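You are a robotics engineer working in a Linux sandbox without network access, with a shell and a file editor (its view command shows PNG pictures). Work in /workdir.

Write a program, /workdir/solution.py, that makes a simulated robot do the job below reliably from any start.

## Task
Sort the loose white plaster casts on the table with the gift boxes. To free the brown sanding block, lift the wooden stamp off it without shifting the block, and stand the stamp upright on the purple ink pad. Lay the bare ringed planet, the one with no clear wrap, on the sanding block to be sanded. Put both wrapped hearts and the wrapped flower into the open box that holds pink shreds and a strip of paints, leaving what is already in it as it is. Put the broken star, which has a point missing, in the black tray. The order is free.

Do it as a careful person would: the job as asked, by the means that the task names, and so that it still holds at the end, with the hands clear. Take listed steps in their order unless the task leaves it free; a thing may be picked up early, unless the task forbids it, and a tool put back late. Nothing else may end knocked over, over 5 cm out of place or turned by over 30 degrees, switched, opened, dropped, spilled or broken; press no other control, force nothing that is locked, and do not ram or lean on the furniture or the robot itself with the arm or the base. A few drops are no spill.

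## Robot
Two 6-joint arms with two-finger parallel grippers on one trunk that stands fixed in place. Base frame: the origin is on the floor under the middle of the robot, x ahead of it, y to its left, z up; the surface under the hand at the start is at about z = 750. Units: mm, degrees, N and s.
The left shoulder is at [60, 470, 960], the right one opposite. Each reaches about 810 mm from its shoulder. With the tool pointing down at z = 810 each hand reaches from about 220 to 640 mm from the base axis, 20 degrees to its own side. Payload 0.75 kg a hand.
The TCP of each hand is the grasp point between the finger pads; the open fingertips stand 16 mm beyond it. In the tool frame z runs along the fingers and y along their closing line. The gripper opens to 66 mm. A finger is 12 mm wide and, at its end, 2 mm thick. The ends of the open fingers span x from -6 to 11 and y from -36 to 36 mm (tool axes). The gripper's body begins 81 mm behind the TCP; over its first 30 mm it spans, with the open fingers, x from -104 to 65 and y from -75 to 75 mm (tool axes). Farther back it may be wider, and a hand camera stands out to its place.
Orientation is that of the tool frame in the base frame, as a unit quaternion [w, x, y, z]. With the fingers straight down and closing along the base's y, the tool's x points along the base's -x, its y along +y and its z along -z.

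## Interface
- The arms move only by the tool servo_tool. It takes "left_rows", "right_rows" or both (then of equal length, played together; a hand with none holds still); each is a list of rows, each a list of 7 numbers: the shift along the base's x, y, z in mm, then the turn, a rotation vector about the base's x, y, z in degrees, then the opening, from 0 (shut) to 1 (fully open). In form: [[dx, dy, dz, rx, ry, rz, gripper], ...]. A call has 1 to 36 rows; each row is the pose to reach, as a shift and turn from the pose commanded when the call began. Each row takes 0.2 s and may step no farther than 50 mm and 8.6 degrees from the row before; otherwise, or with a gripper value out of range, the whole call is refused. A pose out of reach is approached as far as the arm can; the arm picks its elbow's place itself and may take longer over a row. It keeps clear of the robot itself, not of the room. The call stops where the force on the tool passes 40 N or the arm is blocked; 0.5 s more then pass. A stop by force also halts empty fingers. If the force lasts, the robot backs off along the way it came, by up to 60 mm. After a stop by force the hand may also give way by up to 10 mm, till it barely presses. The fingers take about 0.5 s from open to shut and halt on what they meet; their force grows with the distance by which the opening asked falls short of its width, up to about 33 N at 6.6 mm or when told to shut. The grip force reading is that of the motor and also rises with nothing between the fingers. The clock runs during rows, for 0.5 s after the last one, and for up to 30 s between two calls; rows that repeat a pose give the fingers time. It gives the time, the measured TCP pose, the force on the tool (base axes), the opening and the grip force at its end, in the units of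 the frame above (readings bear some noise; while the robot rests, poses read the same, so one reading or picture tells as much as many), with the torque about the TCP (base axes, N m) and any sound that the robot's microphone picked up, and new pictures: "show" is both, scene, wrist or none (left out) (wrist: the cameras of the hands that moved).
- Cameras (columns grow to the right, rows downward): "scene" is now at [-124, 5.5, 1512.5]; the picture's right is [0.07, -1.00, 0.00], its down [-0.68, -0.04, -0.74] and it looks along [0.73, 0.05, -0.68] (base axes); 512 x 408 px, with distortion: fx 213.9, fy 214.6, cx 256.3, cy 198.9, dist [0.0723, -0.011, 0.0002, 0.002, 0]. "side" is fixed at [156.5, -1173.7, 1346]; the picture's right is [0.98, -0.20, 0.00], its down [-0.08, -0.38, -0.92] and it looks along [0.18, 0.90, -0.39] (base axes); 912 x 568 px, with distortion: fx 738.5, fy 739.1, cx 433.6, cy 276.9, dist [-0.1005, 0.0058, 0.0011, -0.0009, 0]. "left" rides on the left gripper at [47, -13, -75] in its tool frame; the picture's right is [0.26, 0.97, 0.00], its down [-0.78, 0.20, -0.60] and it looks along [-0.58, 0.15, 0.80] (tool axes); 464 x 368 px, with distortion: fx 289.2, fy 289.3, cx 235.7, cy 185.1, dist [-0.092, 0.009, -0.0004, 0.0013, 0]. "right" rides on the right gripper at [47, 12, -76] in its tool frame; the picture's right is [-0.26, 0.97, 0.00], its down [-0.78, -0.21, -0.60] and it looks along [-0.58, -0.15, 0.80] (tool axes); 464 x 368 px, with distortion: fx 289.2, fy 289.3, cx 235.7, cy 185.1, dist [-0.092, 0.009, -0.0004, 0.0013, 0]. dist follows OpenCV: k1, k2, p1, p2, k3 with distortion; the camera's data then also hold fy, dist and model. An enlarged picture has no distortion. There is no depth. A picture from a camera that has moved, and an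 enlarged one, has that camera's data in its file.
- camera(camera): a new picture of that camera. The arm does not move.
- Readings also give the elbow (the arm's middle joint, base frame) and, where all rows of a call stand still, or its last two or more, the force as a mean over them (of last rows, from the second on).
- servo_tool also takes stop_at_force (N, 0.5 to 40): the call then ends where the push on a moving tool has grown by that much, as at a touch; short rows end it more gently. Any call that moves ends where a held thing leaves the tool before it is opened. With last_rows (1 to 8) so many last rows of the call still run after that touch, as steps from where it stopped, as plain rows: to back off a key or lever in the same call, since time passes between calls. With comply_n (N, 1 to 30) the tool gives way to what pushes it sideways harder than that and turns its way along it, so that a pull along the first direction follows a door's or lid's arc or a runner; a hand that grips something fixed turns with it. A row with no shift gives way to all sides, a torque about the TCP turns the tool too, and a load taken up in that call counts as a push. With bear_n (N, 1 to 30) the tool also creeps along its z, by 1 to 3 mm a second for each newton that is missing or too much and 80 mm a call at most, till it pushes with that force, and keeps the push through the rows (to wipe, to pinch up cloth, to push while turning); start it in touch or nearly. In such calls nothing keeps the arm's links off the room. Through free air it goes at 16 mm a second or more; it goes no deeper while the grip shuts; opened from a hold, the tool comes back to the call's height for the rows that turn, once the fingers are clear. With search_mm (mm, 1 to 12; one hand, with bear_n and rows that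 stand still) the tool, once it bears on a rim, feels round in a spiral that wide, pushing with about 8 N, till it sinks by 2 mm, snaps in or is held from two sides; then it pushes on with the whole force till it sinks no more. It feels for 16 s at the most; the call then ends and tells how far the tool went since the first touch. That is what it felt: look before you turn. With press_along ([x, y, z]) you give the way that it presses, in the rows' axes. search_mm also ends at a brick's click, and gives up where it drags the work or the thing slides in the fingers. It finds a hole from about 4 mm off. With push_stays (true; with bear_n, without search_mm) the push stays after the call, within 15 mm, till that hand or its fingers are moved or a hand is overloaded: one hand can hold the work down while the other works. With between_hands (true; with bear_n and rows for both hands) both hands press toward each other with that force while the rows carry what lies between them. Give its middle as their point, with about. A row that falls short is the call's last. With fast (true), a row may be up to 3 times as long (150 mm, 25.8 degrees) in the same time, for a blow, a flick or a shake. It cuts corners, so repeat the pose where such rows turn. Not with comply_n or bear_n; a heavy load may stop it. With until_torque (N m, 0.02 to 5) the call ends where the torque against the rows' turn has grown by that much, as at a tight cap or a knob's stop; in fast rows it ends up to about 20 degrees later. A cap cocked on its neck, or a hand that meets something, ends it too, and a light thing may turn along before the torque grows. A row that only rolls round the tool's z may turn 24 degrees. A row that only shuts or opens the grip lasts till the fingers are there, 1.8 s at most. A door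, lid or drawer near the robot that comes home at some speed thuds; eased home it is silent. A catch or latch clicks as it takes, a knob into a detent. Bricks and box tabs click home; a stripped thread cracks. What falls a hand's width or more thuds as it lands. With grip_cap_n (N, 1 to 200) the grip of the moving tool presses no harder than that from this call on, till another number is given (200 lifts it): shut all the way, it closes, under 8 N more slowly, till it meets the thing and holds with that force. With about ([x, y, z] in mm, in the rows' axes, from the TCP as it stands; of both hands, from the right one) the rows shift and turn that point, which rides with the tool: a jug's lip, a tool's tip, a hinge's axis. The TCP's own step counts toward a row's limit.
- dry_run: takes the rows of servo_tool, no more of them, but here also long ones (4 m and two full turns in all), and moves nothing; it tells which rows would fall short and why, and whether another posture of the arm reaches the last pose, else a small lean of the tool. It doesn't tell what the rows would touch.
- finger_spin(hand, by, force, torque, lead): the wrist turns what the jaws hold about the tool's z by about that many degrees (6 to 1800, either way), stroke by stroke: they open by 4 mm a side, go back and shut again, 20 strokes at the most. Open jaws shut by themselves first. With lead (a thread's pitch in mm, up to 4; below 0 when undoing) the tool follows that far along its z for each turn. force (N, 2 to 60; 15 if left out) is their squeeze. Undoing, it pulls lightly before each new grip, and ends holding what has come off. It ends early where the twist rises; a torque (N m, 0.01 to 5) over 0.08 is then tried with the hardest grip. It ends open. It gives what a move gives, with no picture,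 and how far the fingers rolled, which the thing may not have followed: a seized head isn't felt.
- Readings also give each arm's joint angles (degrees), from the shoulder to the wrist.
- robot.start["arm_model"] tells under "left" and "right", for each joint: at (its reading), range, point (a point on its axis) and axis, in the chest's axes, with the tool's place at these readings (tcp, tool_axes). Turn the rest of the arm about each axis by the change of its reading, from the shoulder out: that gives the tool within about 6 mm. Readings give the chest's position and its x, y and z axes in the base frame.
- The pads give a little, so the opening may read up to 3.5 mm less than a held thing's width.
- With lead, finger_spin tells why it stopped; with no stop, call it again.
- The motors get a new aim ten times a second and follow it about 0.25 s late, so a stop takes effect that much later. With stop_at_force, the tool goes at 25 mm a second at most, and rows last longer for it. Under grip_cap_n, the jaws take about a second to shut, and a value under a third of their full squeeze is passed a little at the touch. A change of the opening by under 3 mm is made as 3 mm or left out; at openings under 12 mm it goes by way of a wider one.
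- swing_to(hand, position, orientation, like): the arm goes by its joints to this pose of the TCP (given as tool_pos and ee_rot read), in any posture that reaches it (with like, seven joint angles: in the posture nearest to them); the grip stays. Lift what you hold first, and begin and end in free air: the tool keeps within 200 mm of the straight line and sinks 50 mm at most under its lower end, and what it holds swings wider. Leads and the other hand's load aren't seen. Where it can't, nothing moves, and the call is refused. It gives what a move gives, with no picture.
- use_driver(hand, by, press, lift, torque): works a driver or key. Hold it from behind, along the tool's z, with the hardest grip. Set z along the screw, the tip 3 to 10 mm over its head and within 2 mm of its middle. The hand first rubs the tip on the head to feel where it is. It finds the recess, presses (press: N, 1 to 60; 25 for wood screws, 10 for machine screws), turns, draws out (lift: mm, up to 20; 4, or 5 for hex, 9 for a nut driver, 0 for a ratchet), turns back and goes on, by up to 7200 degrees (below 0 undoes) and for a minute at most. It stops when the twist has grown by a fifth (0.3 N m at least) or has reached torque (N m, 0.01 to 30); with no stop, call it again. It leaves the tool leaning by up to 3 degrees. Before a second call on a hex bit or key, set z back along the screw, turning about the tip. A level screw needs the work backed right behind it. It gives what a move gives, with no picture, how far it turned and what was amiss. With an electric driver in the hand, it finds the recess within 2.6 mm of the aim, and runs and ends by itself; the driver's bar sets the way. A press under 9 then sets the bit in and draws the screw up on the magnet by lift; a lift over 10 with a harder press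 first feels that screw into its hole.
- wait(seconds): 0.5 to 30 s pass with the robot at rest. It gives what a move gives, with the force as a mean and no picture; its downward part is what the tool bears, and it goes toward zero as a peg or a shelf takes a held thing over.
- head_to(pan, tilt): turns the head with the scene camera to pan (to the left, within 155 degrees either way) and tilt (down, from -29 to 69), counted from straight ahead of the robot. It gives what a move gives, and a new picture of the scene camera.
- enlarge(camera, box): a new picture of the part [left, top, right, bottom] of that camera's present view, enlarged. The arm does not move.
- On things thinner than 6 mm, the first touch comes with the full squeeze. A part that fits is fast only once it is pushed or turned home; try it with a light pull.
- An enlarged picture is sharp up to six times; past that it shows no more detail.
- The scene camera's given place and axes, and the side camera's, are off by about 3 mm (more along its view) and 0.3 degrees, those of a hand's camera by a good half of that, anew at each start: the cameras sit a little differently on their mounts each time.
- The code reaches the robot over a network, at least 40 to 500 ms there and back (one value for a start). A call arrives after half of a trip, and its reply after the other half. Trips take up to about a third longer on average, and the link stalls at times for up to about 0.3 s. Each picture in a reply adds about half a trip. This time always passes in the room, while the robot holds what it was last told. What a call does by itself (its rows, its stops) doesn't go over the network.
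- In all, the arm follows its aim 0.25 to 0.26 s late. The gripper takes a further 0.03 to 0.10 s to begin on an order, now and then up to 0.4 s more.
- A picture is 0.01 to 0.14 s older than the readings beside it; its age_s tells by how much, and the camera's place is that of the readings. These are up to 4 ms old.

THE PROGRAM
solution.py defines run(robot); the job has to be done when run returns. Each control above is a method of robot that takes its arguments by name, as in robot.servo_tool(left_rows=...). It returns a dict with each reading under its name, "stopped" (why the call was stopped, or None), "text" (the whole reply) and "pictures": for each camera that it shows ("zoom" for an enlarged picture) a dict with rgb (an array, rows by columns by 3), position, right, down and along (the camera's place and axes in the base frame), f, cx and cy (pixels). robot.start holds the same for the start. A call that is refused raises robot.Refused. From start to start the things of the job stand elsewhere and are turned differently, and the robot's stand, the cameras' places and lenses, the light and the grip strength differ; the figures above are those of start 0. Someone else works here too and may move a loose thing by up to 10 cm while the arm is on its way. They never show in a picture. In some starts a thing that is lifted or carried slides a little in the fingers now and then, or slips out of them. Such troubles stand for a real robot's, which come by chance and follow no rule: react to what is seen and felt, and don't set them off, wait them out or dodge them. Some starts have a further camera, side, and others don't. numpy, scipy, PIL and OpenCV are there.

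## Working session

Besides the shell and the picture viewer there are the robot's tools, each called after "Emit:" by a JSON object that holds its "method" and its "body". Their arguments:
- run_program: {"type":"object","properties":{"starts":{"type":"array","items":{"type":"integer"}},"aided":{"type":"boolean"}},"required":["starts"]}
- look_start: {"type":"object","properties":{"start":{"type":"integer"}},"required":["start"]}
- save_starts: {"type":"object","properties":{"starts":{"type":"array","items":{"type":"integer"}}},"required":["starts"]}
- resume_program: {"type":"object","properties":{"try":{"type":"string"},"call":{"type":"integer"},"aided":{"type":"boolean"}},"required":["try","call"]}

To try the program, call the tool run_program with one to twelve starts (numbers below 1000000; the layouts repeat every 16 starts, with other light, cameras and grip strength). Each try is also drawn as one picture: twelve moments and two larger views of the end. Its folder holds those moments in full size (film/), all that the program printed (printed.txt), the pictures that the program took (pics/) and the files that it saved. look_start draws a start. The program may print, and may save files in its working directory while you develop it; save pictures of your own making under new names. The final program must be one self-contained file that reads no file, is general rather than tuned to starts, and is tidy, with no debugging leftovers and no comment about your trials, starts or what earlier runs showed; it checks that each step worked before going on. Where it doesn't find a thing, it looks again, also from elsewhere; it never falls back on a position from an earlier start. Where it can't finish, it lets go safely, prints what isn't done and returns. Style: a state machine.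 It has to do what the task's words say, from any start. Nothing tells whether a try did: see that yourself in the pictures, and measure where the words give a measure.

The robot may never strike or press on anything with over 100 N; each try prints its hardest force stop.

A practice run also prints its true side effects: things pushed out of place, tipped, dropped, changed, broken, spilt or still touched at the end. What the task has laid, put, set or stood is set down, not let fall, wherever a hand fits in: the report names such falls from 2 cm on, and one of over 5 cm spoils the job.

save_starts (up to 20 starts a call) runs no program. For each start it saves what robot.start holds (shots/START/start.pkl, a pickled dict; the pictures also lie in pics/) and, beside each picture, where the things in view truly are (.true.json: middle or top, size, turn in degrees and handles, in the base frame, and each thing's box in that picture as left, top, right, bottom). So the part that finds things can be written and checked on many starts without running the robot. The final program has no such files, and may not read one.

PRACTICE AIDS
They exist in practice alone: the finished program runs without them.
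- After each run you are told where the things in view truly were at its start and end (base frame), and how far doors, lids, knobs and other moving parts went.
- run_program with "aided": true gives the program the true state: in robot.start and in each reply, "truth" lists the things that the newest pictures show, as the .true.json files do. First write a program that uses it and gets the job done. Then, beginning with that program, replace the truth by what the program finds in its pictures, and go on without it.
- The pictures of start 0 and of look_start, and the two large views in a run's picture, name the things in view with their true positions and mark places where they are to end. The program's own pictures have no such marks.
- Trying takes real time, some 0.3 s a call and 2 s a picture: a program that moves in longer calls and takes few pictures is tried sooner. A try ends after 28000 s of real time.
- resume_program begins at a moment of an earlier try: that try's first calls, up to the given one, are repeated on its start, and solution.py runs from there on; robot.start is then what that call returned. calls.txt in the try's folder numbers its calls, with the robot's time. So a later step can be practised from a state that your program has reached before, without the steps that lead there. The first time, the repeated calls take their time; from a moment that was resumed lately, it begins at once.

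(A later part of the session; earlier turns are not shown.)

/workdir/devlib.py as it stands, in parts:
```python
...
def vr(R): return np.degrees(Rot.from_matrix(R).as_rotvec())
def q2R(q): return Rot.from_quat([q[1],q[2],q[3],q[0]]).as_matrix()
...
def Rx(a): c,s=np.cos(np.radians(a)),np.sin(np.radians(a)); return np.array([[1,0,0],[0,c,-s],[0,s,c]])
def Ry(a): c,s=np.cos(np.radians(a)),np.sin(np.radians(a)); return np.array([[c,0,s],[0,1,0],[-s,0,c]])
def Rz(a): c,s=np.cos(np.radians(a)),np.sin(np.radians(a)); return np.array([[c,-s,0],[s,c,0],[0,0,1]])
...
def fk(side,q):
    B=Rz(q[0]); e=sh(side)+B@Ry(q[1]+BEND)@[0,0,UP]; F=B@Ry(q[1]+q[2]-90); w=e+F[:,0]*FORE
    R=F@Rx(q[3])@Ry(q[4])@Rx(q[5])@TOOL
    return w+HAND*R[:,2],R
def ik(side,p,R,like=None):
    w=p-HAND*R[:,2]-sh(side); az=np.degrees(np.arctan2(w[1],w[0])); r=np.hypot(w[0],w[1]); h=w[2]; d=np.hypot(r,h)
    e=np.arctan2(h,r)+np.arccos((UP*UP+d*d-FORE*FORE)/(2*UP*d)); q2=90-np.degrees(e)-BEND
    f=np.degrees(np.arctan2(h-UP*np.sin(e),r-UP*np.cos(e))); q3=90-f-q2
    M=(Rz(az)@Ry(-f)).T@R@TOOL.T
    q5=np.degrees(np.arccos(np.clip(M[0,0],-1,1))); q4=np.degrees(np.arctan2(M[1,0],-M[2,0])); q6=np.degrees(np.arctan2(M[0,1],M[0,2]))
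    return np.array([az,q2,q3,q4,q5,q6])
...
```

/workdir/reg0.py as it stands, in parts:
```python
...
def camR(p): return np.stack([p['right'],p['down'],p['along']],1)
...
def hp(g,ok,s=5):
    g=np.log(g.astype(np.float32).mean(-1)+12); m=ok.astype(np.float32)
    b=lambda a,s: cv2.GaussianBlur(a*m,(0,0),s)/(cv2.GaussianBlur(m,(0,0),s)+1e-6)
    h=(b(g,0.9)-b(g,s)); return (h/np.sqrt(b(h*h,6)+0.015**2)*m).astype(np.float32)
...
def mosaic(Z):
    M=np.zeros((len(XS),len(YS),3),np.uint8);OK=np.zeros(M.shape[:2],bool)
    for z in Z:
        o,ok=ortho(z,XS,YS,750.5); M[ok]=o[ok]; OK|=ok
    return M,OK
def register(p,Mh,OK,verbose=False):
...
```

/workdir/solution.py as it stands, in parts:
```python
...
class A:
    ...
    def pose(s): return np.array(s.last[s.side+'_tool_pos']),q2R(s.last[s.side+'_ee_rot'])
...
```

```bash
cd /workdir; cat > an5.py <<'E'
from reg0 import *
import warnings; warnings.simplefilter('ignore')
np.set_printoptions(precision=1,suppress=True,linewidth=200)
def data(run,skip):
    D=pickle.load(open(run+'/log.pkl','rb'))
    M,OK=mosaic(D['Z']);Mh=hp(M,OK); out=[]
    for k,e in enumerate([e for e in D['log'] if e['r']['pictures']]+[dict(side=s,r=D['start']) for s in ('left','right')]):
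        s=e['side'];r=e['r'];p=r['pictures'][s]; o=register(p,Mh,OK)
        if o is None or o[2]<70: continue
        c,R,n,N,rms,_=o; dR=R@camR(p).T; t=np.array(r[s+'_tool_pos']); Rt=q2R(r[s+'_ee_rot'])
        out.append((s,ik(s,t,Rt),c+dR@(t-p['position']),dR@Rt,n))
    return out
import os
if not os.path.exists('cal.pkl'): pickle.dump([data(r,0) for r in ('runs/003_start0','runs/004_start13')],open('cal.pkl','wb'))
for out in pickle.load(open('cal.pkl','rb')):
    for side in ('right','left'):
        E=[o for o in out if o[0]==side]
        for name,sig in (('joints',[3]*6+[1e-3]*3+[3]*3+[1e-3]*2),('joints+mount',[3]*6+[2]*3+[3]*3+[1e-3]*2),('+play',[3]*6+[2]*3+[3]*3+[1]*2)):
            def model(x,q):
                p,R=fk(side,q); F=Rz(q[0])@Ry(q[1]+q[2]-90); a5=F@Rx(q[3])[:,1]; g=np.cross(R[:,2],[0,0,-1])
                d=x[:6].copy(); d[3]+=x[12]*np.tanh(20*g@F[:,0]); d[4]+=x[13]*np.tanh(20*g@a5)
                p,R=fk(side,q+d); return p+R@x[6:9]+x[9:12],R
            def res(x):
                o=[]
                for s,q,p,R,n in E:
                    pm,Rm=model(x,q); o+=[*(p-pm),*(3*vr(R@Rm.T))]
                return np.r_[o,x/sig]
            s=least_squares(res,np.zeros(14)); f=s.fun[:-14].reshape(-1,6)
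            print(side,len(E),name,s.x,'rms pos',f[:,:3].std(0),'rot',f[:,3:].std(0)/3)
        print(np.c_[f[:,:3],f[:,3:]/3,[e[1] for e in E]])
E
python3 an5.py
```

```text
right 11 joints [-0.5 -0.2  0.2  0.1  1.1 -2.4  0.  -0.   0.  -2.   5.1 -2.6  0.   0. ] rms pos [0.6 0.8 0.7] rot [0.2 0.2 0.2]
right 11 joints+mount [-0.6 -0.3  0.3  0.1  1.1 -2.5  0.4 -0.2  0.6 -1.8  5.5 -1.9 -0.   0. ] rms pos [0.6 0.8 0.7] rot [0.2 0.2 0.2]
right 11 +play [-0.6 -0.3  0.3  0.1  1.1 -2.5  0.4 -0.2  0.6 -1.8  5.5 -1.9 -0.  -0. ] rms pos [0.6 0.8 0.7] rot [0.2 0.2 0.2]
[[  0.3   0.2   0.4  -0.   -0.2   0.   27.4  -3.2 123.7   0.1  58.7  27.2]
 [ -0.7   1.5   1.4  -0.6  -0.5  -0.4  26.6  -2.4 123.7   1.3  59.6 -63.8]
 [  0.7   0.8  -0.4  -0.1   0.1  -0.   38.9 -14.1 142.8 -35.2  31.8  65.8]
 [  0.    0.2  -1.   -0.2  -0.1  -0.1  44.   -4.2 130.5 -28.2  37.9  63.6]
 [  0.1  -0.    0.2  -0.2  -0.1  -0.1  44.    2.9 132.9 -36.1  29.3  73.6]
 [ -0.5  -1.1   0.7   0.2  -0.    0.2  44.   10.  134.7 -48.5  22.9  87.4]
 [  0.3  -0.2  -0.4  -0.4  -0.3  -0.3  32.4   2.3 137.2  13.1  17.9 -19.6]
 [  0.7   0.9  -0.4  -0.3   0.2   0.1  48.7  11.1 122.6 -34.4  50.6 111.3]
 [  0.2   0.1   0.2  -0.2  -0.1   0.   38.1   8.2 124.8  -9.5  40.3  44.6]
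 [  0.   -0.2  -1.1  -0.3   0.4  -0.4  50.8   4.9 140.6 -78.9  30.2 120.7]
 [ -1.2  -1.5   0.2   0.3  -0.2   0.2  53.   22.3  63.4   0.   95.   52.9]]
left 6 joints [-0.4  0.3  0.   2.4 -0.9  1.1  0.   0.  -0.  -0.1 -1.6  3.7  0.   0. ] rms pos [1.1 0.8 0.9] rot [0.4 0.3 0.3]
left 6 joints+mount [-0.5  0.3  0.1  2.5 -1.   0.9  1.1  0.5 -1.3  1.4 -2.2  3.   0.   0. ] rms pos [1.  0.6 0.9] rot [0.4 0.3 0.3]
left 6 +play [-0.6 -0.1  0.3  2.5 -1.   0.7 -0.4  0.5 -0.3  1.  -1.3  2.9  0.3  0.4] rms pos [0.9 0.4 1. ] rot [0.2 0.3 0.3]
[[ -1.7  -0.3  -0.1  -0.2  -0.5  -0.3   9.4 -19.4 145.6  -9.6  29.5  16.8]
 [  0.7   0.7   1.   -0.1   0.4  -0.4   9.4 -10.5 149.5 -17.6  16.3  25.5]
 [  0.3   0.2  -1.3   0.2  -0.1   0.1   9.2  -0.3 151.7 -56.4   6.   65. ]
 [ -0.1  -0.7  -1.3   0.4   0.    0.3   7.5  -0.8 152.8 -43.1   2.9  44.7]
 [ -0.3   0.2   1.    0.3   0.6   0.3  24.3   6.1 141.  -47.   38.1 117.6]
 [  1.1  -0.2   1.    0.3   0.2   0.1  21.9   2.2 154.6 -99.6  23.5 142.9]]
right 12 joints [ 0.1 -0.7  0.9 -0.9  3.5 -5.1 -0.   0.   0.  15.  10.1 -4.9 -0.  -0. ] rms pos [2.2 3.5 2.4] rot [0.8 0.5 0.4]
right 12 joints+mount [ 0.4 -0.6  0.9 -0.7  3.1 -5.  -2.2  3.5  1.7 15.7  5.4 -2.4  0.   0. ] rms pos [1.  2.7 2.4] rot [0.8 0.4 0.4]
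right 12 +play [ 0.4 -0.6  0.9 -0.7  3.1 -5.  -2.2  3.5  1.8 15.5  5.5 -2.3  0.   0. ] rms pos [1.  2.7 2.4] rot [0.8 0.4 0.4]
[[   0.8   -6.    -4.9    2.1   -0.3    0.7   -7.4   -9.4  125.8    7.4   67.7 -112.3]
 [   0.4   -4.3   -4.4    1.8   -0.3    0.7   -7.4   -9.2  125.6    7.4   67.7 -112.5]
 [   0.3    1.7   -0.    -0.     0.2   -0.    -7.5   -9.2  125.8    7.9   66.7  -23.2]
 [   0.1    3.2    1.4   -0.4    0.3   -0.1   10.4   11.9  117.1   -5.    53.1  -76.9]
 [   0.1    3.3    1.4   -0.3    0.5   -0.4   -5.2    8.4  133.6   32.6   31.2  -77.8]
 [  -1.4   -0.3    0.3   -0.2    0.3   -0.4    9.9    3.6  148.1 -118.6    5.2  127.9]
 [  -1.6    0.7    2.9    0.1    0.2   -0.    27.5   11.9  135.3  -54.9   35.9  118.9]
 [   1.2    1.9    1.3   -0.7   -0.1   -0.1   34.7   21.3   95.6   -3.6   66.8  -54.4]
 [   1.5    1.6   -1.3   -0.3   -0.4   -0.    27.1    8.7  124.9   14.7   29.8  -30.4]
 [   1.1   -0.6    1.8   -0.2    0.2   -0.4   46.     9.2  130.4  -51.5   27.3   90.1]
 [   0.3   -0.9    2.7   -0.2   -0.    -0.1   52.    23.8  106.6  -36.1   58.9  118. ]
 [  -1.     0.2   -1.5   -0.5   -0.8   -0.5   50.8   11.3   82.4    0.1   86.8   50.8]]
left 7 joints [-2.   1.8 -1.3  1.3 -0.3 -3.1 -0.   0.   0.  -6.5 16.6 -0.2 -0.  -0. ] rms pos [ 5.3  3.1 10.2] rot [0.7 3.1 0.9]
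left 7 joints+mount [ -1.5   2.7  -2.2   1.8  -0.9  -3.   -7.6   3.7  13.9 -24.2  14.3  10.4  -0.    0. ] rms pos [4.5 3.5 8.3] rot [0.6 2.8 1.1]
left 7 +play [ -1.6   2.5  -2.    1.7  -0.8  -3.1  -8.4   3.1  14.1 -23.8  14.9  10.1  -0.1   0.3] rms pos [4.5 3.5 8.3] rot [0.7 2.8 1.1]
[[  -0.6   -4.5    3.1    1.1    0.3    0.9  -15.2   -0.7  149.4   45.1    8.7  -58.7]
 [  -0.5   -1.     3.9    0.8   -0.5    0.7    7.5    3.3  148.9  -72.    23.6  114.3]
 [   0.9   -2.9    2.     1.8    1.2    1.6  -29.6    7.2  151.2   98.3   25.8 -143.1]
 [   1.6   -0.3    4.2    0.6    0.9    0.6  -27.5    7.8  137.3   43.7   15.8  -67.3]
 [   3.4    5.     5.5    0.     0.6    0.3   -9.7    8.3  140.6  -75.2   16.5  101.5]
 [   3.2   -0.5    2.3    1.5    1.6    1.5  -39.2   14.8  137.4   75.8   30.3 -127.6]
 [ -10.7    5.8  -19.9   -0.2   -7.1   -1.9  -51.2   13.    73.8    0.1   93.8  -51.1]]
```

```bash
mkdir -p /workdir/src && cd /workdir && cat > src/a_base.py <<'E'
"""Sorts plaster casts on a table with two soft, roughly calibrated arms.

The head camera maps the table and finds the things by their outlines. Each
hand learns where it truly is by matching its own pictures to that map. Every
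grasp and carry is planned against a model of the hand and of what stands
around it. A state machine (class Job) runs the steps and checks each of them.

Units are mm and degrees, in the robot's base frame unless noted.
"""
import itertools
from dataclasses import dataclass, field, replace

import cv2
import numpy as np
from scipy.spatial.transform import Rotation

TABLE_Z = 750.0
UP = np.array([0.0, 0.0, 1.0])


# --------------------------------------------------------------------------
# Geometry
# --------------------------------------------------------------------------

def turn_about(axis, degrees):
    """Rotation matrices about the x (0), y (1) or z (2) axis."""
    angle = np.radians(degrees)
    i, j = (axis + 1) % 3, (axis + 2) % 3
    out = np.zeros(np.shape(angle) + (3, 3))
    out[..., axis, axis] = 1.0
    out[..., i, i] = out[..., j, j] = np.cos(angle)
    out[..., j, i] = np.sin(angle)
    out[..., i, j] = -np.sin(angle)
    return out


def from_vector(degrees):
    return Rotation.from_rotvec(degrees, degrees=True).as_matrix()


def to_vector(matrix):
    return Rotation.from_matrix(matrix).as_rotvec(degrees=True)


def wrap(degrees, period=360.0):
    return (degrees + period / 2) % period - period / 2


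def unit(vectors):
    return vectors / (np.linalg.norm(vectors, axis=-1, keepdims=True) + 1e-9)


@dataclass(frozen=True)
class Pose:
    """A place and an orientation (its columns are the frame's axes)."""
    at: np.ndarray
    axes: np.ndarray

    @staticmethod
    def level(x, y, z, yaw):
        return Pose(np.array([x, y, z], float), turn_about(2, yaw))

    @property
    def yaw(self):
        return float(np.degrees(np.arctan2(self.axes[1, 0], self.axes[0, 0])))

    def __matmul__(self, other):
        return Pose(self.at + self.axes @ other.at, self.axes @ other.axes)

    def inverse(self):
        return Pose(-self.axes.T @ self.at, self.axes.T)

    def to_base(self, points):
        return np.asarray(points, float) @ self.axes.T + self.at

    def to_local(self, points):
        return (np.asarray(points, float) - self.at) @ self.axes

    def shifted(self, shift):
        return Pose(self.at + shift, self.axes)

    def nudged(self, step):
        """Shifted by step[:3] and turned by the rotation vector step[3:]."""
        return Pose(self.at + step[:3], from_vector(step[3:]) @ self.axes)

    def step_to(self, other):
        return np.r_[other.at - self.at, to_vector(other.axes @ self.axes.T)]

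    def line_to(self, other, mm=10.0, degrees=4.0):
        """Evenly spaced poses up to the other one, without this one."""
        step = self.step_to(other)
        count = int(np.ceil(max(np.linalg.norm(step[:3]) / mm, np.linalg.norm(step[3:]) / degrees, 1)))
        return [self.nudged(step * k / count) for k in range(1, count + 1)]


@dataclass(frozen=True)
class View:
    """A picture with its camera; the pose's axes are right, down and along."""
    rgb: np.ndarray
    pose: Pose
    focal: np.ndarray
    centre: np.ndarray
    dist: np.ndarray

    @staticmethod
    def of(picture):
        axes = np.stack([picture["right"], picture["down"], picture["along"]], axis=1)
        return View(picture["rgb"],
                    Pose(np.array(picture["position"], float), Rotation.from_matrix(axes).as_matrix()),
                    np.array([picture["f"], picture.get("fy", picture["f"])]),
                    np.array([picture["cx"], picture["cy"]]),
                    np.array(picture.get("dist", np.zeros(5)), float))

    def project(self, points):
        """Pixels of points; those far outside the field of view get -9999."""
        local = self.pose.to_local(points)
        depth = np.maximum(local[..., 2], 1e-3)
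        x, y = local[..., 0] / depth, local[..., 1] / depth
        r2 = x * x + y * y
        k1, k2, p1, p2 = self.dist[:4]
        scale = 1 + k1 * r2 + k2 * r2 * r2
        bent = np.stack([x * scale + 2 * p1 * x * y + p2 * (r2 + 2 * x * x),
                         y * scale + p1 * (r2 + 2 * y * y) + 2 * p2 * x * y], axis=-1)
        return np.where(r2[..., None] < 2.5, bent * self.focal + self.centre, -9999.0)

    def shows(self, pixels, border=2):
        height, width = self.rgb.shape[:2]
        return ((pixels >= border) & (pixels < [width - border, height - border])).all(axis=-1)

    def on_plane(self, pixels, z):
        """Where the rays through the pixels meet the level plane at height z."""
        matrix = np.array([[self.focal[0], 0, self.centre[0]], [0, self.focal[1], self.centre[1]], [0, 0, 1]])
        flat = cv2.undistortPoints(np.asarray(pixels, float).reshape(-1, 1, 2), matrix, self.dist)[:, 0]
        rays = np.c_[flat, np.ones(len(flat))] @ self.pose.axes.T
        points = self.pose.at + rays * ((z - self.pose.at[2]) / rays[:, 2:])
        return points.reshape(np.shape(pixels)[:-1] + (3,))


def sample(image, pixels):
    """The image's values at an array of pixels, interpolated."""
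    flat = np.asarray(pixels, np.float32).reshape(-1, 2)
    grid = np.pad(flat, ((0, -len(flat) % 512), (0, 0))).reshape(-1, 512, 2)
    values = cv2.remap(image, grid, None, cv2.INTER_LINEAR, borderMode=cv2.BORDER_REPLICATE)
    return values.reshape((-1,) + image.shape[2:])[:len(flat)].reshape(np.shape(pixels)[:-1] + image.shape[2:])


def blur(image, sigma):
    return cv2.GaussianBlur(image, (0, 0), sigma)


def disc(radius):
    return cv2.getStructuringElement(cv2.MORPH_ELLIPSE, (2 * radius + 1, 2 * radius + 1))


class Trouble(Exception):
    """A step didn't go as planned; the job looks again and tries anew."""


E
cat > src/b_kin.py <<'E'
# --------------------------------------------------------------------------
# Arm kinematics: waist, shoulder, elbow, forearm roll, wrist pitch, hand spin
# --------------------------------------------------------------------------

UPPER_ARM, ELBOW_BEND, FOREARM, WRIST_TO_TCP = 305.85, 11.22, 300.0, 200.0
SHOULDERS = {"left": np.array([60.0, 470.0, 960.0]), "right": np.array([60.0, -470.0, 960.0])}
JOINT_LOW = np.array([-175.0, -104.0, 2.0, -175.0, -105.0, -175.0])
JOINT_HIGH = np.array([175.0, 70.0, 178.0, 175.0, 126.0, 175.0])
WRIST_TO_TOOL = turn_about(1, 90.0)


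def chain(side, joints):
    """Elbow, wrist, TCP and tool axes for an array of joint angles."""
    q = np.asarray(joints, float)
    waist = turn_about(2, q[..., 0])
    elbow = SHOULDERS[side] + (waist @ turn_about(1, q[..., 1] + ELBOW_BEND))[..., 2] * UPPER_ARM
    forearm = waist @ turn_about(1, q[..., 1] + q[..., 2] - 90.0)
    wrist = elbow + forearm[..., 0] * FOREARM
    axes = forearm @ turn_about(0, q[..., 3]) @ turn_about(1, q[..., 4]) @ turn_about(0, q[..., 5]) @ WRIST_TO_TOOL
    return elbow, wrist, wrist + axes[..., 2] * WRIST_TO_TCP, axes


def forward(side, joints):
    return Pose(*chain(side, joints)[2:])


def inverse(side, at, axes):
    """Joint angles (elbow up, wrist bent down) for arrays of poses; NaN beyond reach."""
    wrist = at - axes[..., 2] * WRIST_TO_TCP - SHOULDERS[side]
    waist = np.degrees(np.arctan2(wrist[..., 1], wrist[..., 0]))
    out, height = np.hypot(wrist[..., 0], wrist[..., 1]), wrist[..., 2]
    span = np.hypot(out, height)
    cosine = (UPPER_ARM ** 2 + span ** 2 - FOREARM ** 2) / (2 * UPPER_ARM * span)
    rise = np.arctan2(height, out) + np.arccos(np.where(np.abs(cosine) < 1, cosine, np.nan))
    slope = np.degrees(np.arctan2(height - UPPER_ARM * np.sin(rise), out - UPPER_ARM * np.cos(rise)))
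    shoulder = 90.0 - np.degrees(rise) - ELBOW_BEND
    rest = np.swapaxes(turn_about(2, waist) @ turn_about(1, -slope), -1, -2) @ axes @ WRIST_TO_TOOL.T
    return np.stack([waist, shoulder, 90.0 - slope - shoulder,
                     np.degrees(np.arctan2(rest[..., 1, 0], -rest[..., 2, 0])),
                     np.degrees(np.arccos(np.clip(rest[..., 0, 0], -1, 1))),
                     np.degrees(np.arctan2(rest[..., 0, 1], rest[..., 0, 2]))], axis=-1)


def hand_axes(yaw, lean=0.0, cant=0.0):
    """Tool axes: fingers down, leaned about their closing line, canted across it, then turned.

    At yaw 0 the fingers close along y and a positive lean tips the hand toward the robot.
    """
    return turn_about(2, yaw) @ turn_about(0, cant) @ turn_about(1, 180.0 - lean)


E
cat > exp3.py <<'E'
import pickle
LAG_RISING=np.array([0.18,0.12,0.1,0.15,0.25,0.25]); LAG_FALLING=np.array([-0.2,-1.5,-0.98,-0.25,-0.42,-0.25])
class Arm:
    def __init__(s,robot,side,log):
        s.robot,s.side,s.log=robot,side,log; s.read(robot.start); s.grip=1
        s.command=Pose(s.pose.at+[0,0,9],hand_axes(0))
    def read(s,r):
        w,x,y,z=r[s.side+'_ee_rot']; s.pose=Pose(np.array(r[s.side+'_tool_pos']),Rotation.from_quat([x,y,z,w]).as_matrix()); s.q=inverse(s.side,s.pose.at,s.pose.axes); s.r=r
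    def follow(s,path,hold=1,gain=0.0,tag='',**kw):
        for i in range(0,len(path),20):
            part=path[i:i+20]; prev=s.q; lag=inverse(s.side,s.command.at,s.command.axes)-s.q; rows=[]; q0=s.q
            for q in part:
                d=q-prev; lag=np.where(d>0.03,LAG_RISING,np.where(d<-0.03,LAG_FALLING,lag)); prev=np.where(abs(d)>0.03,q,prev)
                c=forward(s.side,q+lag); rows.append([*s.command.step_to(c).tolist(),s.grip])
            last=i+20>=len(path)
            r=s.robot.servo_tool(**{s.side+'_rows':rows+[rows[-1]]*hold*last},**(kw if last else {}))
            s.read(r)
            if r['stopped'] or 'short' in r['text']: print('!!',r['stopped'],[l for l in r['text'].split('\n') if 'short' in l])
            s.command=c
            s.log.append(dict(side=s.side,tag=tag if last else '',want=part[-1],q0=q0,q=s.q,lag=lag,r={k:v for k,v in r.items() if k!='truth'}))
            s.command=forward(s.side,part[-1]+lag+gain*(s.q-part[-1]))
        return r
    def swing(s,pose,mm=25,**kw):
        q1=inverse(s.side,pose.at,pose.axes); n=1
        while True:
            Q=s.q+(q1-s.q)*np.linspace(0,1,n+1)[:,None]; _,_,at,ax=chain(s.side,Q)
            if np.linalg.norm(np.diff(at,axis=0),axis=1).max()<mm and np.linalg.norm(to_vector(ax[1:]@np.swapaxes(ax[:-1],1,2)),axis=1).max()<5: break
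            n+=1
        return s.follow(Q[1:],**kw)
def tiles(robot,head):
    out=[]
    for y in (495,165,-165,-495):
        u,v=head.project([440,y,760]); half=256*head.focal[0]/1150; hv=half*0.8
        out.append(robot.enlarge(camera='scene',box=[int(u-half),int(v-hv),int(u+half),int(v+hv)])['pictures']['zoom'])
    return out
def run(robot):
    log=[]; arms=[Arm(robot,s,log) for s in ('left','right')]
    for a,sg in zip(arms,(1,-1)):
        a.swing(Pose(np.array([min(a.pose.at[0],320),a.pose.at[1],1080]),hand_axes(0)),gain=.6)
        a.swing(Pose(np.array([290,520*sg,1080]),hand_axes(0)),gain=.6)
    r=robot.head_to(pan=0,tilt=55); sc=r['pictures']['scene']
    Z=tiles(robot,View.of(sc))
    r=robot.camera(camera='scene'); truth=r['truth']+robot.start['truth']
    box=np.array([t['top'] for t in truth if t['name']=='sample box'][0]); wall=box[0]+104
    rng=np.random.default_rng(int(box[0]+box[1]))
    for a,y in zip(arms,(box[1]+240,box[1]-520)):
        for yaw,lean,dx,z in ((0,-5,-100,940),(50,10,-125,900),(-50,10,-125,900),(95*(1 if a.side=='left' else -1),0,-110,890)):
            a.swing(Pose(np.array([max(wall+dx,290),y,z]),hand_axes(yaw,lean)),show='wrist',gain=.6,tag='cal')
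        if robot.start['pictures']['scene']['f']<215:
            c=np.array([wall-100,y,880]); a.swing(Pose(c,hand_axes(0,15)),gain=.6)
            for k in range(5):
                t=Pose(c+rng.uniform(-12,12,3),hand_axes(0,15))
                a.swing(t,mm=5,gain=.6,tag='first')
                for i in range(2): a.swing(t,mm=2,gain=.6,tag='again%d'%i)
            for k in range(3):
                r=robot.wait(seconds=0.7); a.read(r); log.append(dict(side=a.side,tag='wait',q=a.q,r=r))
        a.swing(Pose(np.array([290,y,1080]),hand_axes(0)),gain=.6)
    pickle.dump(dict(log=log,Z=Z,sc=sc,truth=truth,start={k:v for k,v in robot.start.items() if k!='pictures'}),open('log.pkl','wb'))
E
cat src/a_base.py src/b_kin.py exp3.py > solution.py; python3 -c "
from solution import *
q=np.array([-39.6,4.71,97.44,10,78.39,-39.52]); p=forward('left',q); print(p, inverse('left',p.at,p.axes), hand_axes(0,20).round(2))"
```

```text
Pose(at=array([371.37128402, 256.56245607, 993.88163549]), axes=array([[-0.99416428,  0.03016175,  0.10357439],
       [ 0.04410307,  0.9898538 ,  0.13507173],
       [-0.09844951,  0.13885144, -0.98540752]])) [-39.6    4.71  97.44  10.    78.39 -39.52] [[-0.94  0.    0.34]
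 [ 0.    1.    0.  ]
 [-0.34  0.   -0.94]]
```

Emit:
{"method": "run_program", "body": {"starts": [16,17,18,19,20,21,22,23], "aided": true}}

```text
start 16: the program ran to its end; ended at 59 s after 24 calls; force stops 0; side effects: none; picture: runs/005_start16/film.png
truly, at the start (base frame, mm): stamp middle [364.0, -120.0, 820.0], turned -90.0 degrees; ink pad middle [360.0, -26.0, 757.0], turned 0.0 degrees; wrapped plaster heart middle [355.0, 420.0, 760.0], turned -169.0 degrees; sample box top [332.0, 229.0, 753.0], turned -88.0 degrees; wrapped plaster flower middle [366.0, 571.0, 761.0], turned -17.0 degrees; wrapped plaster heart middle [363.0, 60.0, 793.0], turned -90.0 degrees; plaster planet middle [365.0, -200.0, 761.0], turned 0.0 degrees; sanding block middle [365.0, -120.0, 766.0], turned -90.0 degrees; broken plaster star middle [325.0, -375.0, 759.0], turned 80.0 degrees; black tray top [503.0, -286.0, 754.0], turned 65.0 degrees; sample box tuck flap middle [426.0, 232.0, 928.0], turned to 59.0 degrees (shut 0.0, open 90.0); sample box lid middle [406.0, 231.0, 855.0], turned to 115.0 degrees (shut 0.0, open 150.0); gift box lid middle [553.0, 194.0, 965.0], turned to -0.0 degrees (shut 0.0, open 150.0); gift box middle [553.0, 178.0, 948.0], turned -180.0 degrees; gift box lid middle [562.0, 281.0, 965.0], turned to -0.0 degrees (shut 0.0, open 150.0); gift box lid middle [546.0, -84.0, 909.0], turned to -0.0 degrees (shut 0.0, open 150.0)
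truly, at the end (base frame, mm): stamp middle [364.0, -120.0, 820.0], turned -90.0 degrees; ink pad middle [360.0, -26.0, 757.0], turned 0.0 degrees; wrapped plaster heart middle [355.0, 420.0, 760.0], turned -169.0 degrees; sample box top [332.0, 229.0, 753.0], turned -88.0 degrees; wrapped plaster flower middle [366.0, 571.0, 761.0], turned -17.0 degrees; wrapped plaster heart middle [363.0, 60.0, 793.0], turned -90.0 degrees; plaster planet middle [365.0, -200.0, 761.0], turned 0.0 degrees; sanding block middle [365.0, -120.0, 766.0], turned -90.0 degrees; broken plaster star middle [325.0, -375.0, 759.0], turned 80.0 degrees; black tray top [503.0, -286.0, 754.0], turned 65.0 degrees; gift box lid middle [542.0, 552.0, 965.0], turned to -0.0 degrees (shut 0.0, open 150.0); gift box middle [542.0, 536.0, 948.0], turned 180.0 degrees; gift box lid middle [523.0, 635.0, 965.0], turned to -0.0 degrees (shut 0.0, open 150.0); gift box lid middle [565.0, 395.0, 965.0], turned to -0.0 degrees (shut 0.0, open 150.0); sample box tuck flap middle [426.0, 232.0, 928.0], turned to 59.0 degrees (shut 0.0, open 90.0); gift box middle [566.0, 411.0, 948.0], turned 0.0 degrees
truly, parts that move: sample box tuck flap turns from 0 (shut) to 90 (open) degrees: 59 at the start, 59 to 59 on the way, 59 at the end; sample box lid turns from 0 (shut) to 150 (open) degrees: 115 at the start, 115 to 115 on the way, 115 at the end; gift box lid turns from 0 (shut) to 150 (open) degrees: -0 at the start, -0 to -0 on the way, -0 at the end; gift box lid turns from 0 (shut) to 150 (open) degrees: -0 at the start, -0 to -0 on the way, -0 at the end; gift box lid turns from 0 (shut) to 150 (open) degrees: -0 at the start, -0 to -0 on the way, -0 at the end; gift box lid turns from 0 (shut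) to 150 (open) degrees: -0 at the start, -0 to -0 on the way, -0 at the end; gift box lid turns from 0 (shut) to 150 (open) degrees: -0 at the start, -0 to -0 on the way, -0 at the end; gift box lid turns from 0 (shut) to 150 (open) degrees: -0 at the start, -0 to -0 on the way, -0 at the end

start 17: the program ran to its end; ended at 121 s after 62 calls; force stops 0; side effects: none; picture: runs/005_start17/film.png
truly, at the start (base frame, mm): stamp middle [414.0, -270.0, 820.0], turned -90.0 degrees; ink pad middle [410.0, -176.0, 757.0], turned 0.0 degrees; wrapped plaster heart middle [389.0, 250.0, 760.0], turned 93.0 degrees; sample box top [382.0, 79.0, 753.0], turned -88.0 degrees; wrapped plaster flower middle [398.0, 396.0, 760.0], turned 115.0 degrees; wrapped plaster heart middle [413.0, -90.0, 793.0], turned -90.0 degrees; plaster planet middle [415.0, -350.0, 761.0], turned 0.0 degrees; sanding block middle [415.0, -270.0, 766.0], turned -90.0 degrees; broken plaster star middle [393.0, -463.0, 759.0], turned -129.0 degrees; black tray top [530.0, -420.0, 754.0], turned -89.0 degrees; sample box tuck flap middle [476.0, 82.0, 928.0], turned to 59.0 degrees (shut 0.0, open 90.0); sample box lid middle [456.0, 81.0, 855.0], turned to 115.0 degrees (shut 0.0, open 150.0); orange paint pot lid middle [409.0, 38.0, 797.0], turned to -0.0 degrees (shut 0.0, open 160.0); pink paint pot lid middle [410.0, 9.0, 797.0], turned to -0.0 degrees (shut 0.0, open 160.0); green paint pot lid middle [409.0, 66.0, 797.0], turned to -0.0 degrees (shut 0.0, open 160.0); wrapped plaster star middle [377.0, 20.0, 779.0], turned -52.0 degrees
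truly, at the end (base frame, mm): stamp middle [414.0, -270.0, 820.0], turned -90.0 degrees; ink pad middle [410.0, -176.0, 757.0], turned 0.0 degrees; wrapped plaster heart middle [389.0, 250.0, 760.0], turned 93.0 degrees; sample box top [382.0, 79.0, 753.0], turned -88.0 degrees; wrapped plaster flower middle [398.0, 396.0, 760.0], turned 115.0 degrees; wrapped plaster heart middle [413.0, -90.0, 793.0], turned -90.0 degrees; plaster planet middle [415.0, -350.0, 761.0], turned 0.0 degrees; sanding block middle [415.0, -270.0, 766.0], turned -90.0 degrees; broken plaster star middle [393.0, -463.0, 759.0], turned -129.0 degrees; black tray top [530.0, -420.0, 754.0], turned -89.0 degrees; gift box lid middle [592.0, 402.0, 965.0], turned to -0.0 degrees (shut 0.0, open 150.0); sample box tuck flap middle [476.0, 82.0, 928.0], turned to 59.0 degrees (shut 0.0, open 90.0); gift box middle [592.0, 386.0, 948.0], turned 180.0 degrees; gift box lid middle [573.0, 485.0, 965.0], turned to -0.0 degrees (shut 0.0, open 150.0); gift box lid middle [615.0, 245.0, 965.0], turned to -0.0 degrees (shut 0.0, open 150.0); blue paint pot lid middle [406.0, 152.0, 796.0], turned to -0.0 degrees (shut 0.0, open 160.0)
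truly, parts that move: sample box tuck flap turns from 0 (shut) to 90 (open) degrees: 59 at the start, 59 to 59 on the way, 59 at the end; sample box lid turns from 0 (shut) to 150 (open) degrees: 115 at the start, 115 to 115 on the way, 115 at the end; orange paint pot lid turns from 0 (shut) to 160 (open) degrees: -0 at the start, -0 to -0 on the way, -0 at the end; pink paint pot lid turns from 0 (shut) to 160 (open) degrees: -0 at the start, -0 to -0 on the way, -0 at the end; green paint pot lid turns from 0 (shut) to 160 (open) degrees: -0 at the start, -0 to -0 on the way, -0 at the end; gift box lid turns from 0 (shut) to 150 (open) degrees: -0 at the start, -0 to -0 on the way, -0 at the end; gift box lid turns from 0 (shut) to 150 (open) degrees: -0 at the start, -0 to -0 on the way, -0 at the end; gift box lid turns from 0 (shut) to 150 (open) degrees: -0 at the start, -0 to -0 on the way, -0 at the end

start 18: the program ran to its end; ended at 61 s after 24 calls; force stops 0; side effects: none; picture: runs/005_start18/film.png
truly, at the start (base frame, mm): stamp middle [364.0, -170.0, 820.0], turned -90.0 degrees; ink pad middle [360.0, -76.0, 757.0], turned 0.0 degrees; wrapped plaster heart middle [326.0, 345.0, 760.0], turned -167.0 degrees; sample box top [332.0, 179.0, 753.0], turned -88.0 degrees; wrapped plaster flower middle [353.0, 487.0, 760.0], turned -155.0 degrees; wrapped plaster heart middle [363.0, 10.0, 793.0], turned -90.0 degrees; plaster planet middle [365.0, -250.0, 761.0], turned 0.0 degrees; sanding block middle [365.0, -170.0, 766.0], turned -90.0 degrees; broken plaster star middle [337.0, -335.0, 759.0], turned -176.0 degrees; black tray top [501.0, -329.0, 754.0], turned 88.0 degrees; sample box tuck flap middle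 [426.0, 182.0, 928.0], turned to 59.0 degrees (shut 0.0, open 90.0); gift box lid middle [546.0, -134.0, 909.0], turned to -0.0 degrees (shut 0.0, open 150.0); sample box lid middle [406.0, 181.0, 855.0], turned to 115.0 degrees (shut 0.0, open 150.0); gift box middle [547.0, -118.0, 892.0], turned -2.0 degrees; gift box lid middle [553.0, 144.0, 965.0], turned to -0.0 degrees (shut 0.0, open 150.0); orange paint pot lid middle [360.0, 138.0, 797.0], turned to -0.0 degrees (shut 0.0, open 160.0)
truly, at the end (base frame, mm): stamp middle [364.0, -170.0, 820.0], turned -90.0 degrees; ink pad middle [360.0, -76.0, 757.0], turned 0.0 degrees; wrapped plaster heart middle [326.0, 345.0, 760.0], turned -167.0 degrees; sample box top [332.0, 179.0, 753.0], turned -88.0 degrees; wrapped plaster flower middle [353.0, 487.0, 760.0], turned -155.0 degrees; wrapped plaster heart middle [363.0, 10.0, 793.0], turned -90.0 degrees; plaster planet middle [365.0, -250.0, 761.0], turned 0.0 degrees; sanding block middle [365.0, -170.0, 766.0], turned -90.0 degrees; broken plaster star middle [337.0, -335.0, 759.0], turned -176.0 degrees; black tray top [501.0, -329.0, 754.0], turned 88.0 degrees; gift box lid middle [542.0, 502.0, 965.0], turned to -0.0 degrees (shut 0.0, open 150.0); gift box middle [542.0, 486.0, 948.0], turned 180.0 degrees; gift box lid middle [565.0, 345.0, 965.0], turned to -0.0 degrees (shut 0.0, open 150.0); gift box lid middle [523.0, 585.0, 965.0], turned to -0.0 degrees (shut 0.0, open 150.0); sample box tuck flap middle [426.0, 182.0, 928.0], turned to 59.0 degrees (shut 0.0, open 90.0); gift box middle [566.0, 361.0, 948.0], turned 0.0 degrees
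truly, parts that move: sample box tuck flap turns from 0 (shut) to 90 (open) degrees: 59 at the start, 59 to 59 on the way, 59 at the end; gift box lid turns from 0 (shut) to 150 (open) degrees: -0 at the start, -0 to -0 on the way, -0 at the end; sample box lid turns from 0 (shut) to 150 (open) degrees: 115 at the start, 115 to 115 on the way, 115 at the end; gift box lid turns from 0 (shut) to 150 (open) degrees: -0 at the start, -0 to -0 on the way, -0 at the end; orange paint pot lid turns from 0 (shut) to 160 (open) degrees: -0 at the start, -0 to -0 on the way, -0 at the end; gift box lid turns from 0 (shut) to 150 (open) degrees: -0 at the start, -0 to -0 on the way, -0 at the end; gift box lid turns from 0 (shut) to 150 (open) degrees: -0 at the start, -0 to -0 on the way, -0 at the end; gift box lid turns from 0 (shut) to 150 (open) degrees: -0 at the start, -0 to -0 on the way, -0 at the end

start 19: the program ran to its end; ended at 119 s after 62 calls; force stops 0; side effects: none; picture: runs/005_start19/film.png
truly, at the start (base frame, mm): stamp middle [414.0, -320.0, 820.0], turned -90.0 degrees; ink pad middle [410.0, -226.0, 757.0], turned 0.0 degrees; wrapped plaster heart middle [395.0, 223.0, 760.0], turned -158.0 degrees; sample box top [382.0, 29.0, 753.0], turned -88.0 degrees; wrapped plaster flower middle [402.0, 331.0, 760.0], turned -78.0 degrees; wrapped plaster heart middle [413.0, -140.0, 793.0], turned -90.0 degrees; plaster planet middle [415.0, -400.0, 761.0], turned 0.0 degrees; sanding block middle [415.0, -320.0, 766.0], turned -90.0 degrees; broken plaster star middle [399.0, -502.0, 759.0], turned 21.0 degrees; black tray top [554.0, -472.0, 754.0], turned 165.0 degrees; sample box tuck flap middle [476.0, 32.0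, 928.0], turned to 59.0 degrees (shut 0.0, open 90.0); gift box lid middle [596.0, -284.0, 909.0], turned to -0.0 degrees (shut 0.0, open 150.0); sample box lid middle [456.0, 31.0, 855.0], turned to 115.0 degrees (shut 0.0, open 150.0); gift box middle [597.0, -268.0, 892.0], turned -2.0 degrees; yellow paint pot lid middle [408.0, 45.0, 797.0], turned to -0.0 degrees (shut 0.0, open 160.0); brown paint pot lid middle [407.0, 73.0, 797.0], turned to -0.0 degrees (shut 0.0, open 160.0)
truly, at the end (base frame, mm): stamp middle [414.0, -320.0, 820.0], turned -90.0 degrees; ink pad middle [410.0, -226.0, 757.0], turned 0.0 degrees; wrapped plaster heart middle [395.0, 223.0, 760.0], turned -158.0 degrees; sample box top [382.0, 29.0, 753.0], turned -88.0 degrees; wrapped plaster flower middle [402.0, 331.0, 760.0], turned -78.0 degrees; wrapped plaster heart middle [413.0, -140.0, 793.0], turned -90.0 degrees; plaster planet middle [415.0, -400.0, 761.0], turned 0.0 degrees; sanding block middle [415.0, -320.0, 766.0], turned -90.0 degrees; broken plaster star middle [399.0, -502.0, 759.0], turned 21.0 degrees; black tray top [554.0, -472.0, 754.0], turned 165.0 degrees; gift box lid middle [592.0, 352.0, 965.0], turned to -0.0 degrees (shut 0.0, open 150.0); gift box middle [592.0, 336.0, 948.0], turned 180.0 degrees; sample box tuck flap middle [476.0, 32.0, 928.0], turned to 59.0 degrees (shut 0.0, open 90.0); gift box lid middle [573.0, 435.0, 965.0], turned to -0.0 degrees (shut 0.0, open 150.0); gift box lid middle [615.0, 195.0, 965.0], turned to -0.0 degrees (shut 0.0, open 150.0); blue paint pot lid middle [406.0, 102.0, 796.0], turned to -0.0 degrees (shut 0.0, open 160.0)
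truly, parts that move: sample box tuck flap turns from 0 (shut) to 90 (open) degrees: 59 at the start, 59 to 59 on the way, 59 at the end; gift box lid turns from 0 (shut) to 150 (open) degrees: -0 at the start, -0 to -0 on the way, -0 at the end; sample box lid turns from 0 (shut) to 150 (open) degrees: 115 at the start, 115 to 115 on the way, 115 at the end; yellow paint pot lid turns from 0 (shut) to 160 (open) degrees: -0 at the start, -0 to -0 on the way, -0 at the end; brown paint pot lid turns from 0 (shut) to 160 (open) degrees: -0 at the start, -0 to -0 on the way, -0 at the end; gift box lid turns from 0 (shut) to 150 (open) degrees: -0 at the start, -0 to -0 on the way, -0 at the end; gift box lid turns from 0 (shut) to 150 (open) degrees: -0 at the start, -0 to -0 on the way, -0 at the end; gift box lid turns from 0 (shut) to 150 (open) degrees: -0 at the start, -0 to -0 on the way, -0 at the end

start 20: the program ran to its end; ended at 62 s after 24 calls; force stops 0; side effects: none; picture: runs/005_start20/film.png
truly, at the start (base frame, mm): stamp middle [414.0, -270.0, 820.0], turned -90.0 degrees; ink pad middle [410.0, -176.0, 757.0], turned 0.0 degrees; wrapped plaster heart middle [393.0, 303.0, 760.0], turned 176.0 degrees; sample box top [382.0, 79.0, 753.0], turned -88.0 degrees; wrapped plaster flower middle [416.0, 399.0, 760.0], turned -38.0 degrees; wrapped plaster heart middle [413.0, -90.0, 793.0], turned -90.0 degrees; plaster planet middle [415.0, -350.0, 761.0], turned 0.0 degrees; sanding block middle [415.0, -270.0, 766.0], turned -90.0 degrees; broken plaster star middle [409.0, -442.0, 759.0], turned 160.0 degrees; black tray top [530.0, -420.0, 754.0], turned -89.0 degrees; sample box tuck flap middle [476.0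, 82.0, 928.0], turned to 59.0 degrees (shut 0.0, open 90.0); gift box lid middle [596.0, -234.0, 909.0], turned to -0.0 degrees (shut 0.0, open 150.0); sample box lid middle [456.0, 81.0, 855.0], turned to 115.0 degrees (shut 0.0, open 150.0); gift box middle [597.0, -218.0, 892.0], turned -2.0 degrees; green paint pot lid middle [409.0, 66.0, 797.0], turned to -0.0 degrees (shut 0.0, open 160.0); sponge middle [415.0, -90.0, 767.0]
truly, at the end (base frame, mm): stamp middle [414.0, -270.0, 820.0], turned -90.0 degrees; ink pad middle [410.0, -176.0, 757.0], turned 0.0 degrees; wrapped plaster heart middle [393.0, 303.0, 760.0], turned 176.0 degrees; sample box top [382.0, 79.0, 753.0], turned -88.0 degrees; wrapped plaster flower middle [416.0, 399.0, 760.0], turned -38.0 degrees; wrapped plaster heart middle [413.0, -90.0, 793.0], turned -90.0 degrees; plaster planet middle [415.0, -350.0, 761.0], turned 0.0 degrees; sanding block middle [415.0, -270.0, 766.0], turned -90.0 degrees; broken plaster star middle [409.0, -442.0, 759.0], turned 160.0 degrees; black tray top [530.0, -420.0, 754.0], turned -89.0 degrees; gift box lid middle [592.0, 402.0, 965.0], turned to -0.0 degrees (shut 0.0, open 150.0); sample box tuck flap middle [476.0, 82.0, 928.0], turned to 59.0 degrees (shut 0.0, open 90.0); gift box middle [592.0, 386.0, 948.0], turned 180.0 degrees; gift box lid middle [573.0, 485.0, 965.0], turned to -0.0 degrees (shut 0.0, open 150.0); blue paint pot lid middle [406.0, 152.0, 796.0], turned to -0.0 degrees (shut 0.0, open 160.0); gift box lid middle [615.0, 245.0, 965.0], turned to -0.0 degrees (shut 0.0, open 150.0)
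truly, parts that move: sample box tuck flap turns from 0 (shut) to 90 (open) degrees: 59 at the start, 59 to 59 on the way, 59 at the end; gift box lid turns from 0 (shut) to 150 (open) degrees: -0 at the start, -0 to -0 on the way, -0 at the end; sample box lid turns from 0 (shut) to 150 (open) degrees: 115 at the start, 115 to 115 on the way, 115 at the end; green paint pot lid turns from 0 (shut) to 160 (open) degrees: -0 at the start, -0 to -0 on the way, -0 at the end; gift box lid turns from 0 (shut) to 150 (open) degrees: -0 at the start, -0 to -0 on the way, -0 at the end; gift box lid turns from 0 (shut) to 150 (open) degrees: -0 at the start, -0 to -0 on the way, -0 at the end; gift box lid turns from 0 (shut) to 150 (open) degrees: -0 at the start, -0 to -0 on the way, -0 at the end; gift box lid turns from 0 (shut) to 150 (open) degrees: -0 at the start, -0 to -0 on the way, -0 at the end

start 21: the simulator could not run this start; take another

start 22: the program ran to its end; ended at 60 s after 24 calls; force stops 0; side effects: none; picture: runs/005_start22/film.png
truly, at the start (base frame, mm): stamp middle [314.0, -170.0, 820.0], turned -90.0 degrees; ink pad middle [310.0, -76.0, 757.0], turned 0.0 degrees; wrapped plaster heart middle [270.0, 340.0, 760.0], turned 93.0 degrees; sample box top [282.0, 179.0, 753.0], turned -88.0 degrees; wrapped plaster flower middle [298.0, 546.0, 760.0], turned 88.0 degrees; wrapped plaster heart middle [313.0, 10.0, 793.0], turned -90.0 degrees; plaster planet middle [315.0, -250.0, 761.0], turned 0.0 degrees; sanding block middle [315.0, -170.0, 766.0], turned -90.0 degrees; broken plaster star middle [294.0, -348.0, 759.0], turned 143.0 degrees; black tray top [469.0, -330.0, 754.0], turned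 91.0 degrees; sample box tuck flap middle [376.0, 182.0, 928.0], turned to 59.0 degrees (shut 0.0, open 90.0); gift box lid middle [496.0, -134.0, 909.0], turned to -0.0 degrees (shut 0.0, open 150.0); gift box lid middle [503.0, 144.0, 965.0], turned to -0.0 degrees (shut 0.0, open 150.0); sample box lid middle [356.0, 181.0, 855.0], turned to 115.0 degrees (shut 0.0, open 150.0); gift box middle [497.0, -118.0, 892.0], turned -2.0 degrees; gift box middle [503.0, 128.0, 948.0], turned -180.0 degrees
truly, at the end (base frame, mm): stamp middle [314.0, -170.0, 820.0], turned -90.0 degrees; ink pad middle [310.0, -76.0, 757.0], turned 0.0 degrees; wrapped plaster heart middle [270.0, 340.0, 760.0], turned 93.0 degrees; sample box top [282.0, 179.0, 753.0], turned -88.0 degrees; wrapped plaster flower middle [298.0, 546.0, 760.0], turned 88.0 degrees; wrapped plaster heart middle [313.0, 10.0, 793.0], turned -90.0 degrees; plaster planet middle [315.0, -250.0, 761.0], turned 0.0 degrees; sanding block middle [315.0, -170.0, 766.0], turned -90.0 degrees; broken plaster star middle [294.0, -348.0, 759.0], turned 143.0 degrees; black tray top [469.0, -330.0, 754.0], turned 91.0 degrees; gift box lid middle [492.0, 502.0, 965.0], turned to -0.0 degrees (shut 0.0, open 150.0); gift box middle [492.0, 486.0, 948.0], turned 180.0 degrees; gift box lid middle [515.0, 345.0, 965.0], turned to -0.0 degrees (shut 0.0, open 150.0); gift box middle [516.0, 361.0, 948.0], turned 0.0 degrees; gift box lid middle [473.0, 585.0, 965.0], turned to -0.0 degrees (shut 0.0, open 150.0); gift box lid middle [500.0, 479.0, 909.0], turned to -0.0 degrees (shut 0.0, open 150.0)
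truly, parts that move: sample box tuck flap turns from 0 (shut) to 90 (open) degrees: 59 at the start, 59 to 59 on the way, 59 at the end; gift box lid turns from 0 (shut) to 150 (open) degrees: -0 at the start, -0 to -0 on the way, -0 at the end; gift box lid turns from 0 (shut) to 150 (open) degrees: -0 at the start, -0 to -0 on the way, -0 at the end; sample box lid turns from 0 (shut) to 150 (open) degrees: 115 at the start, 115 to 115 on the way, 115 at the end; gift box lid turns from 0 (shut) to 150 (open) degrees: -0 at the start, -0 to -0 on the way, -0 at the end; gift box lid turns from 0 (shut) to 150 (open) degrees: -0 at the start, -0 to -0 on the way, -0 at the end; gift box lid turns from 0 (shut) to 150 (open) degrees: -0 at the start, -0 to -0 on the way, -0 at the end; gift box lid turns from 0 (shut) to 150 (open) degrees: -0 at the start, -0 to -0 on the way, -0 at the end

start 23: the program ran to its end; ended at 108 s after 62 calls; force stops 0; side effects: none; picture: runs/005_start23/film.png
truly, at the start (base frame, mm): stamp middle [414.0, -270.0, 820.0], turned -90.0 degrees; ink pad middle [410.0, -176.0, 757.0], turned 0.0 degrees; wrapped plaster heart middle [413.0, 240.0, 760.0], turned -90.0 degrees; sample box top [382.0, 79.0, 753.0], turned -88.0 degrees; wrapped plaster flower middle [410.0, 312.0, 760.0], turned 4.0 degrees; wrapped plaster heart middle [413.0, -90.0, 793.0], turned -90.0 degrees; plaster planet middle [415.0, -350.0, 761.0], turned 0.0 degrees; sanding block middle [415.0, -270.0, 766.0], turned -90.0 degrees; broken plaster star middle [394.0, -459.0, 759.0], turned 93.0 degrees; black tray top [530.0, -420.0, 754.0], turned -89.0 degrees; sample box tuck flap middle [476.0, 82.0, 928.0], turned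 to 59.0 degrees (shut 0.0, open 90.0); sample box lid middle [456.0, 81.0, 855.0], turned to 115.0 degrees (shut 0.0, open 150.0); green paint pot lid middle [409.0, 66.0, 797.0], turned to -0.0 degrees (shut 0.0, open 160.0); yellow paint pot lid middle [408.0, 95.0, 797.0], turned to -0.0 degrees (shut 0.0, open 160.0); orange paint pot lid middle [409.0, 38.0, 797.0], turned to -0.0 degrees (shut 0.0, open 160.0); brown paint pot lid middle [407.0, 123.0, 797.0], turned to -0.0 degrees (shut 0.0, open 160.0)
truly, at the end (base frame, mm): stamp middle [414.0, -270.0, 820.0], turned -90.0 degrees; ink pad middle [410.0, -176.0, 757.0], turned 0.0 degrees; wrapped plaster heart middle [413.0, 240.0, 760.0], turned -90.0 degrees; sample box top [382.0, 79.0, 753.0], turned -88.0 degrees; wrapped plaster flower middle [410.0, 312.0, 760.0], turned 4.0 degrees; wrapped plaster heart middle [413.0, -90.0, 793.0], turned -90.0 degrees; plaster planet middle [415.0, -350.0, 761.0], turned 0.0 degrees; sanding block middle [415.0, -270.0, 766.0], turned -90.0 degrees; broken plaster star middle [394.0, -459.0, 759.0], turned 93.0 degrees; black tray top [530.0, -420.0, 754.0], turned -89.0 degrees; gift box lid middle [592.0, 402.0, 965.0], turned to -0.0 degrees (shut 0.0, open 150.0); sample box tuck flap middle [476.0, 82.0, 928.0], turned to 59.0 degrees (shut 0.0, open 90.0); gift box middle [592.0, 386.0, 948.0], turned 180.0 degrees; gift box lid middle [573.0, 485.0, 965.0], turned to -0.0 degrees (shut 0.0, open 150.0); blue paint pot lid middle [406.0, 152.0, 796.0], turned to -0.0 degrees (shut 0.0, open 160.0); gift box lid middle [615.0, 245.0, 965.0], turned to -0.0 degrees (shut 0.0, open 150.0)
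truly, parts that move: sample box tuck flap turns from 0 (shut) to 90 (open) degrees: 59 at the start, 59 to 59 on the way, 59 at the end; sample box lid turns from 0 (shut) to 150 (open) degrees: 115 at the start, 115 to 115 on the way, 115 at the end; green paint pot lid turns from 0 (shut) to 160 (open) degrees: -0 at the start, -0 to -0 on the way, -0 at the end; yellow paint pot lid turns from 0 (shut) to 160 (open) degrees: -0 at the start, -0 to -0 on the way, -0 at the end; orange paint pot lid turns from 0 (shut) to 160 (open) degrees: -0 at the start, -0 to -0 on the way, -0 at the end; brown paint pot lid turns from 0 (shut) to 160 (open) degrees: -0 at the start, -0 to -0 on the way, -0 at the end; gift box lid turns from 0 (shut) to 150 (open) degrees: -0 at the start, -0 to -0 on the way, -0 at the end; gift box lid turns from 0 (shut) to 150 (open) degrees: -0 at the start, -0 to -0 on the way, -0 at the end
```

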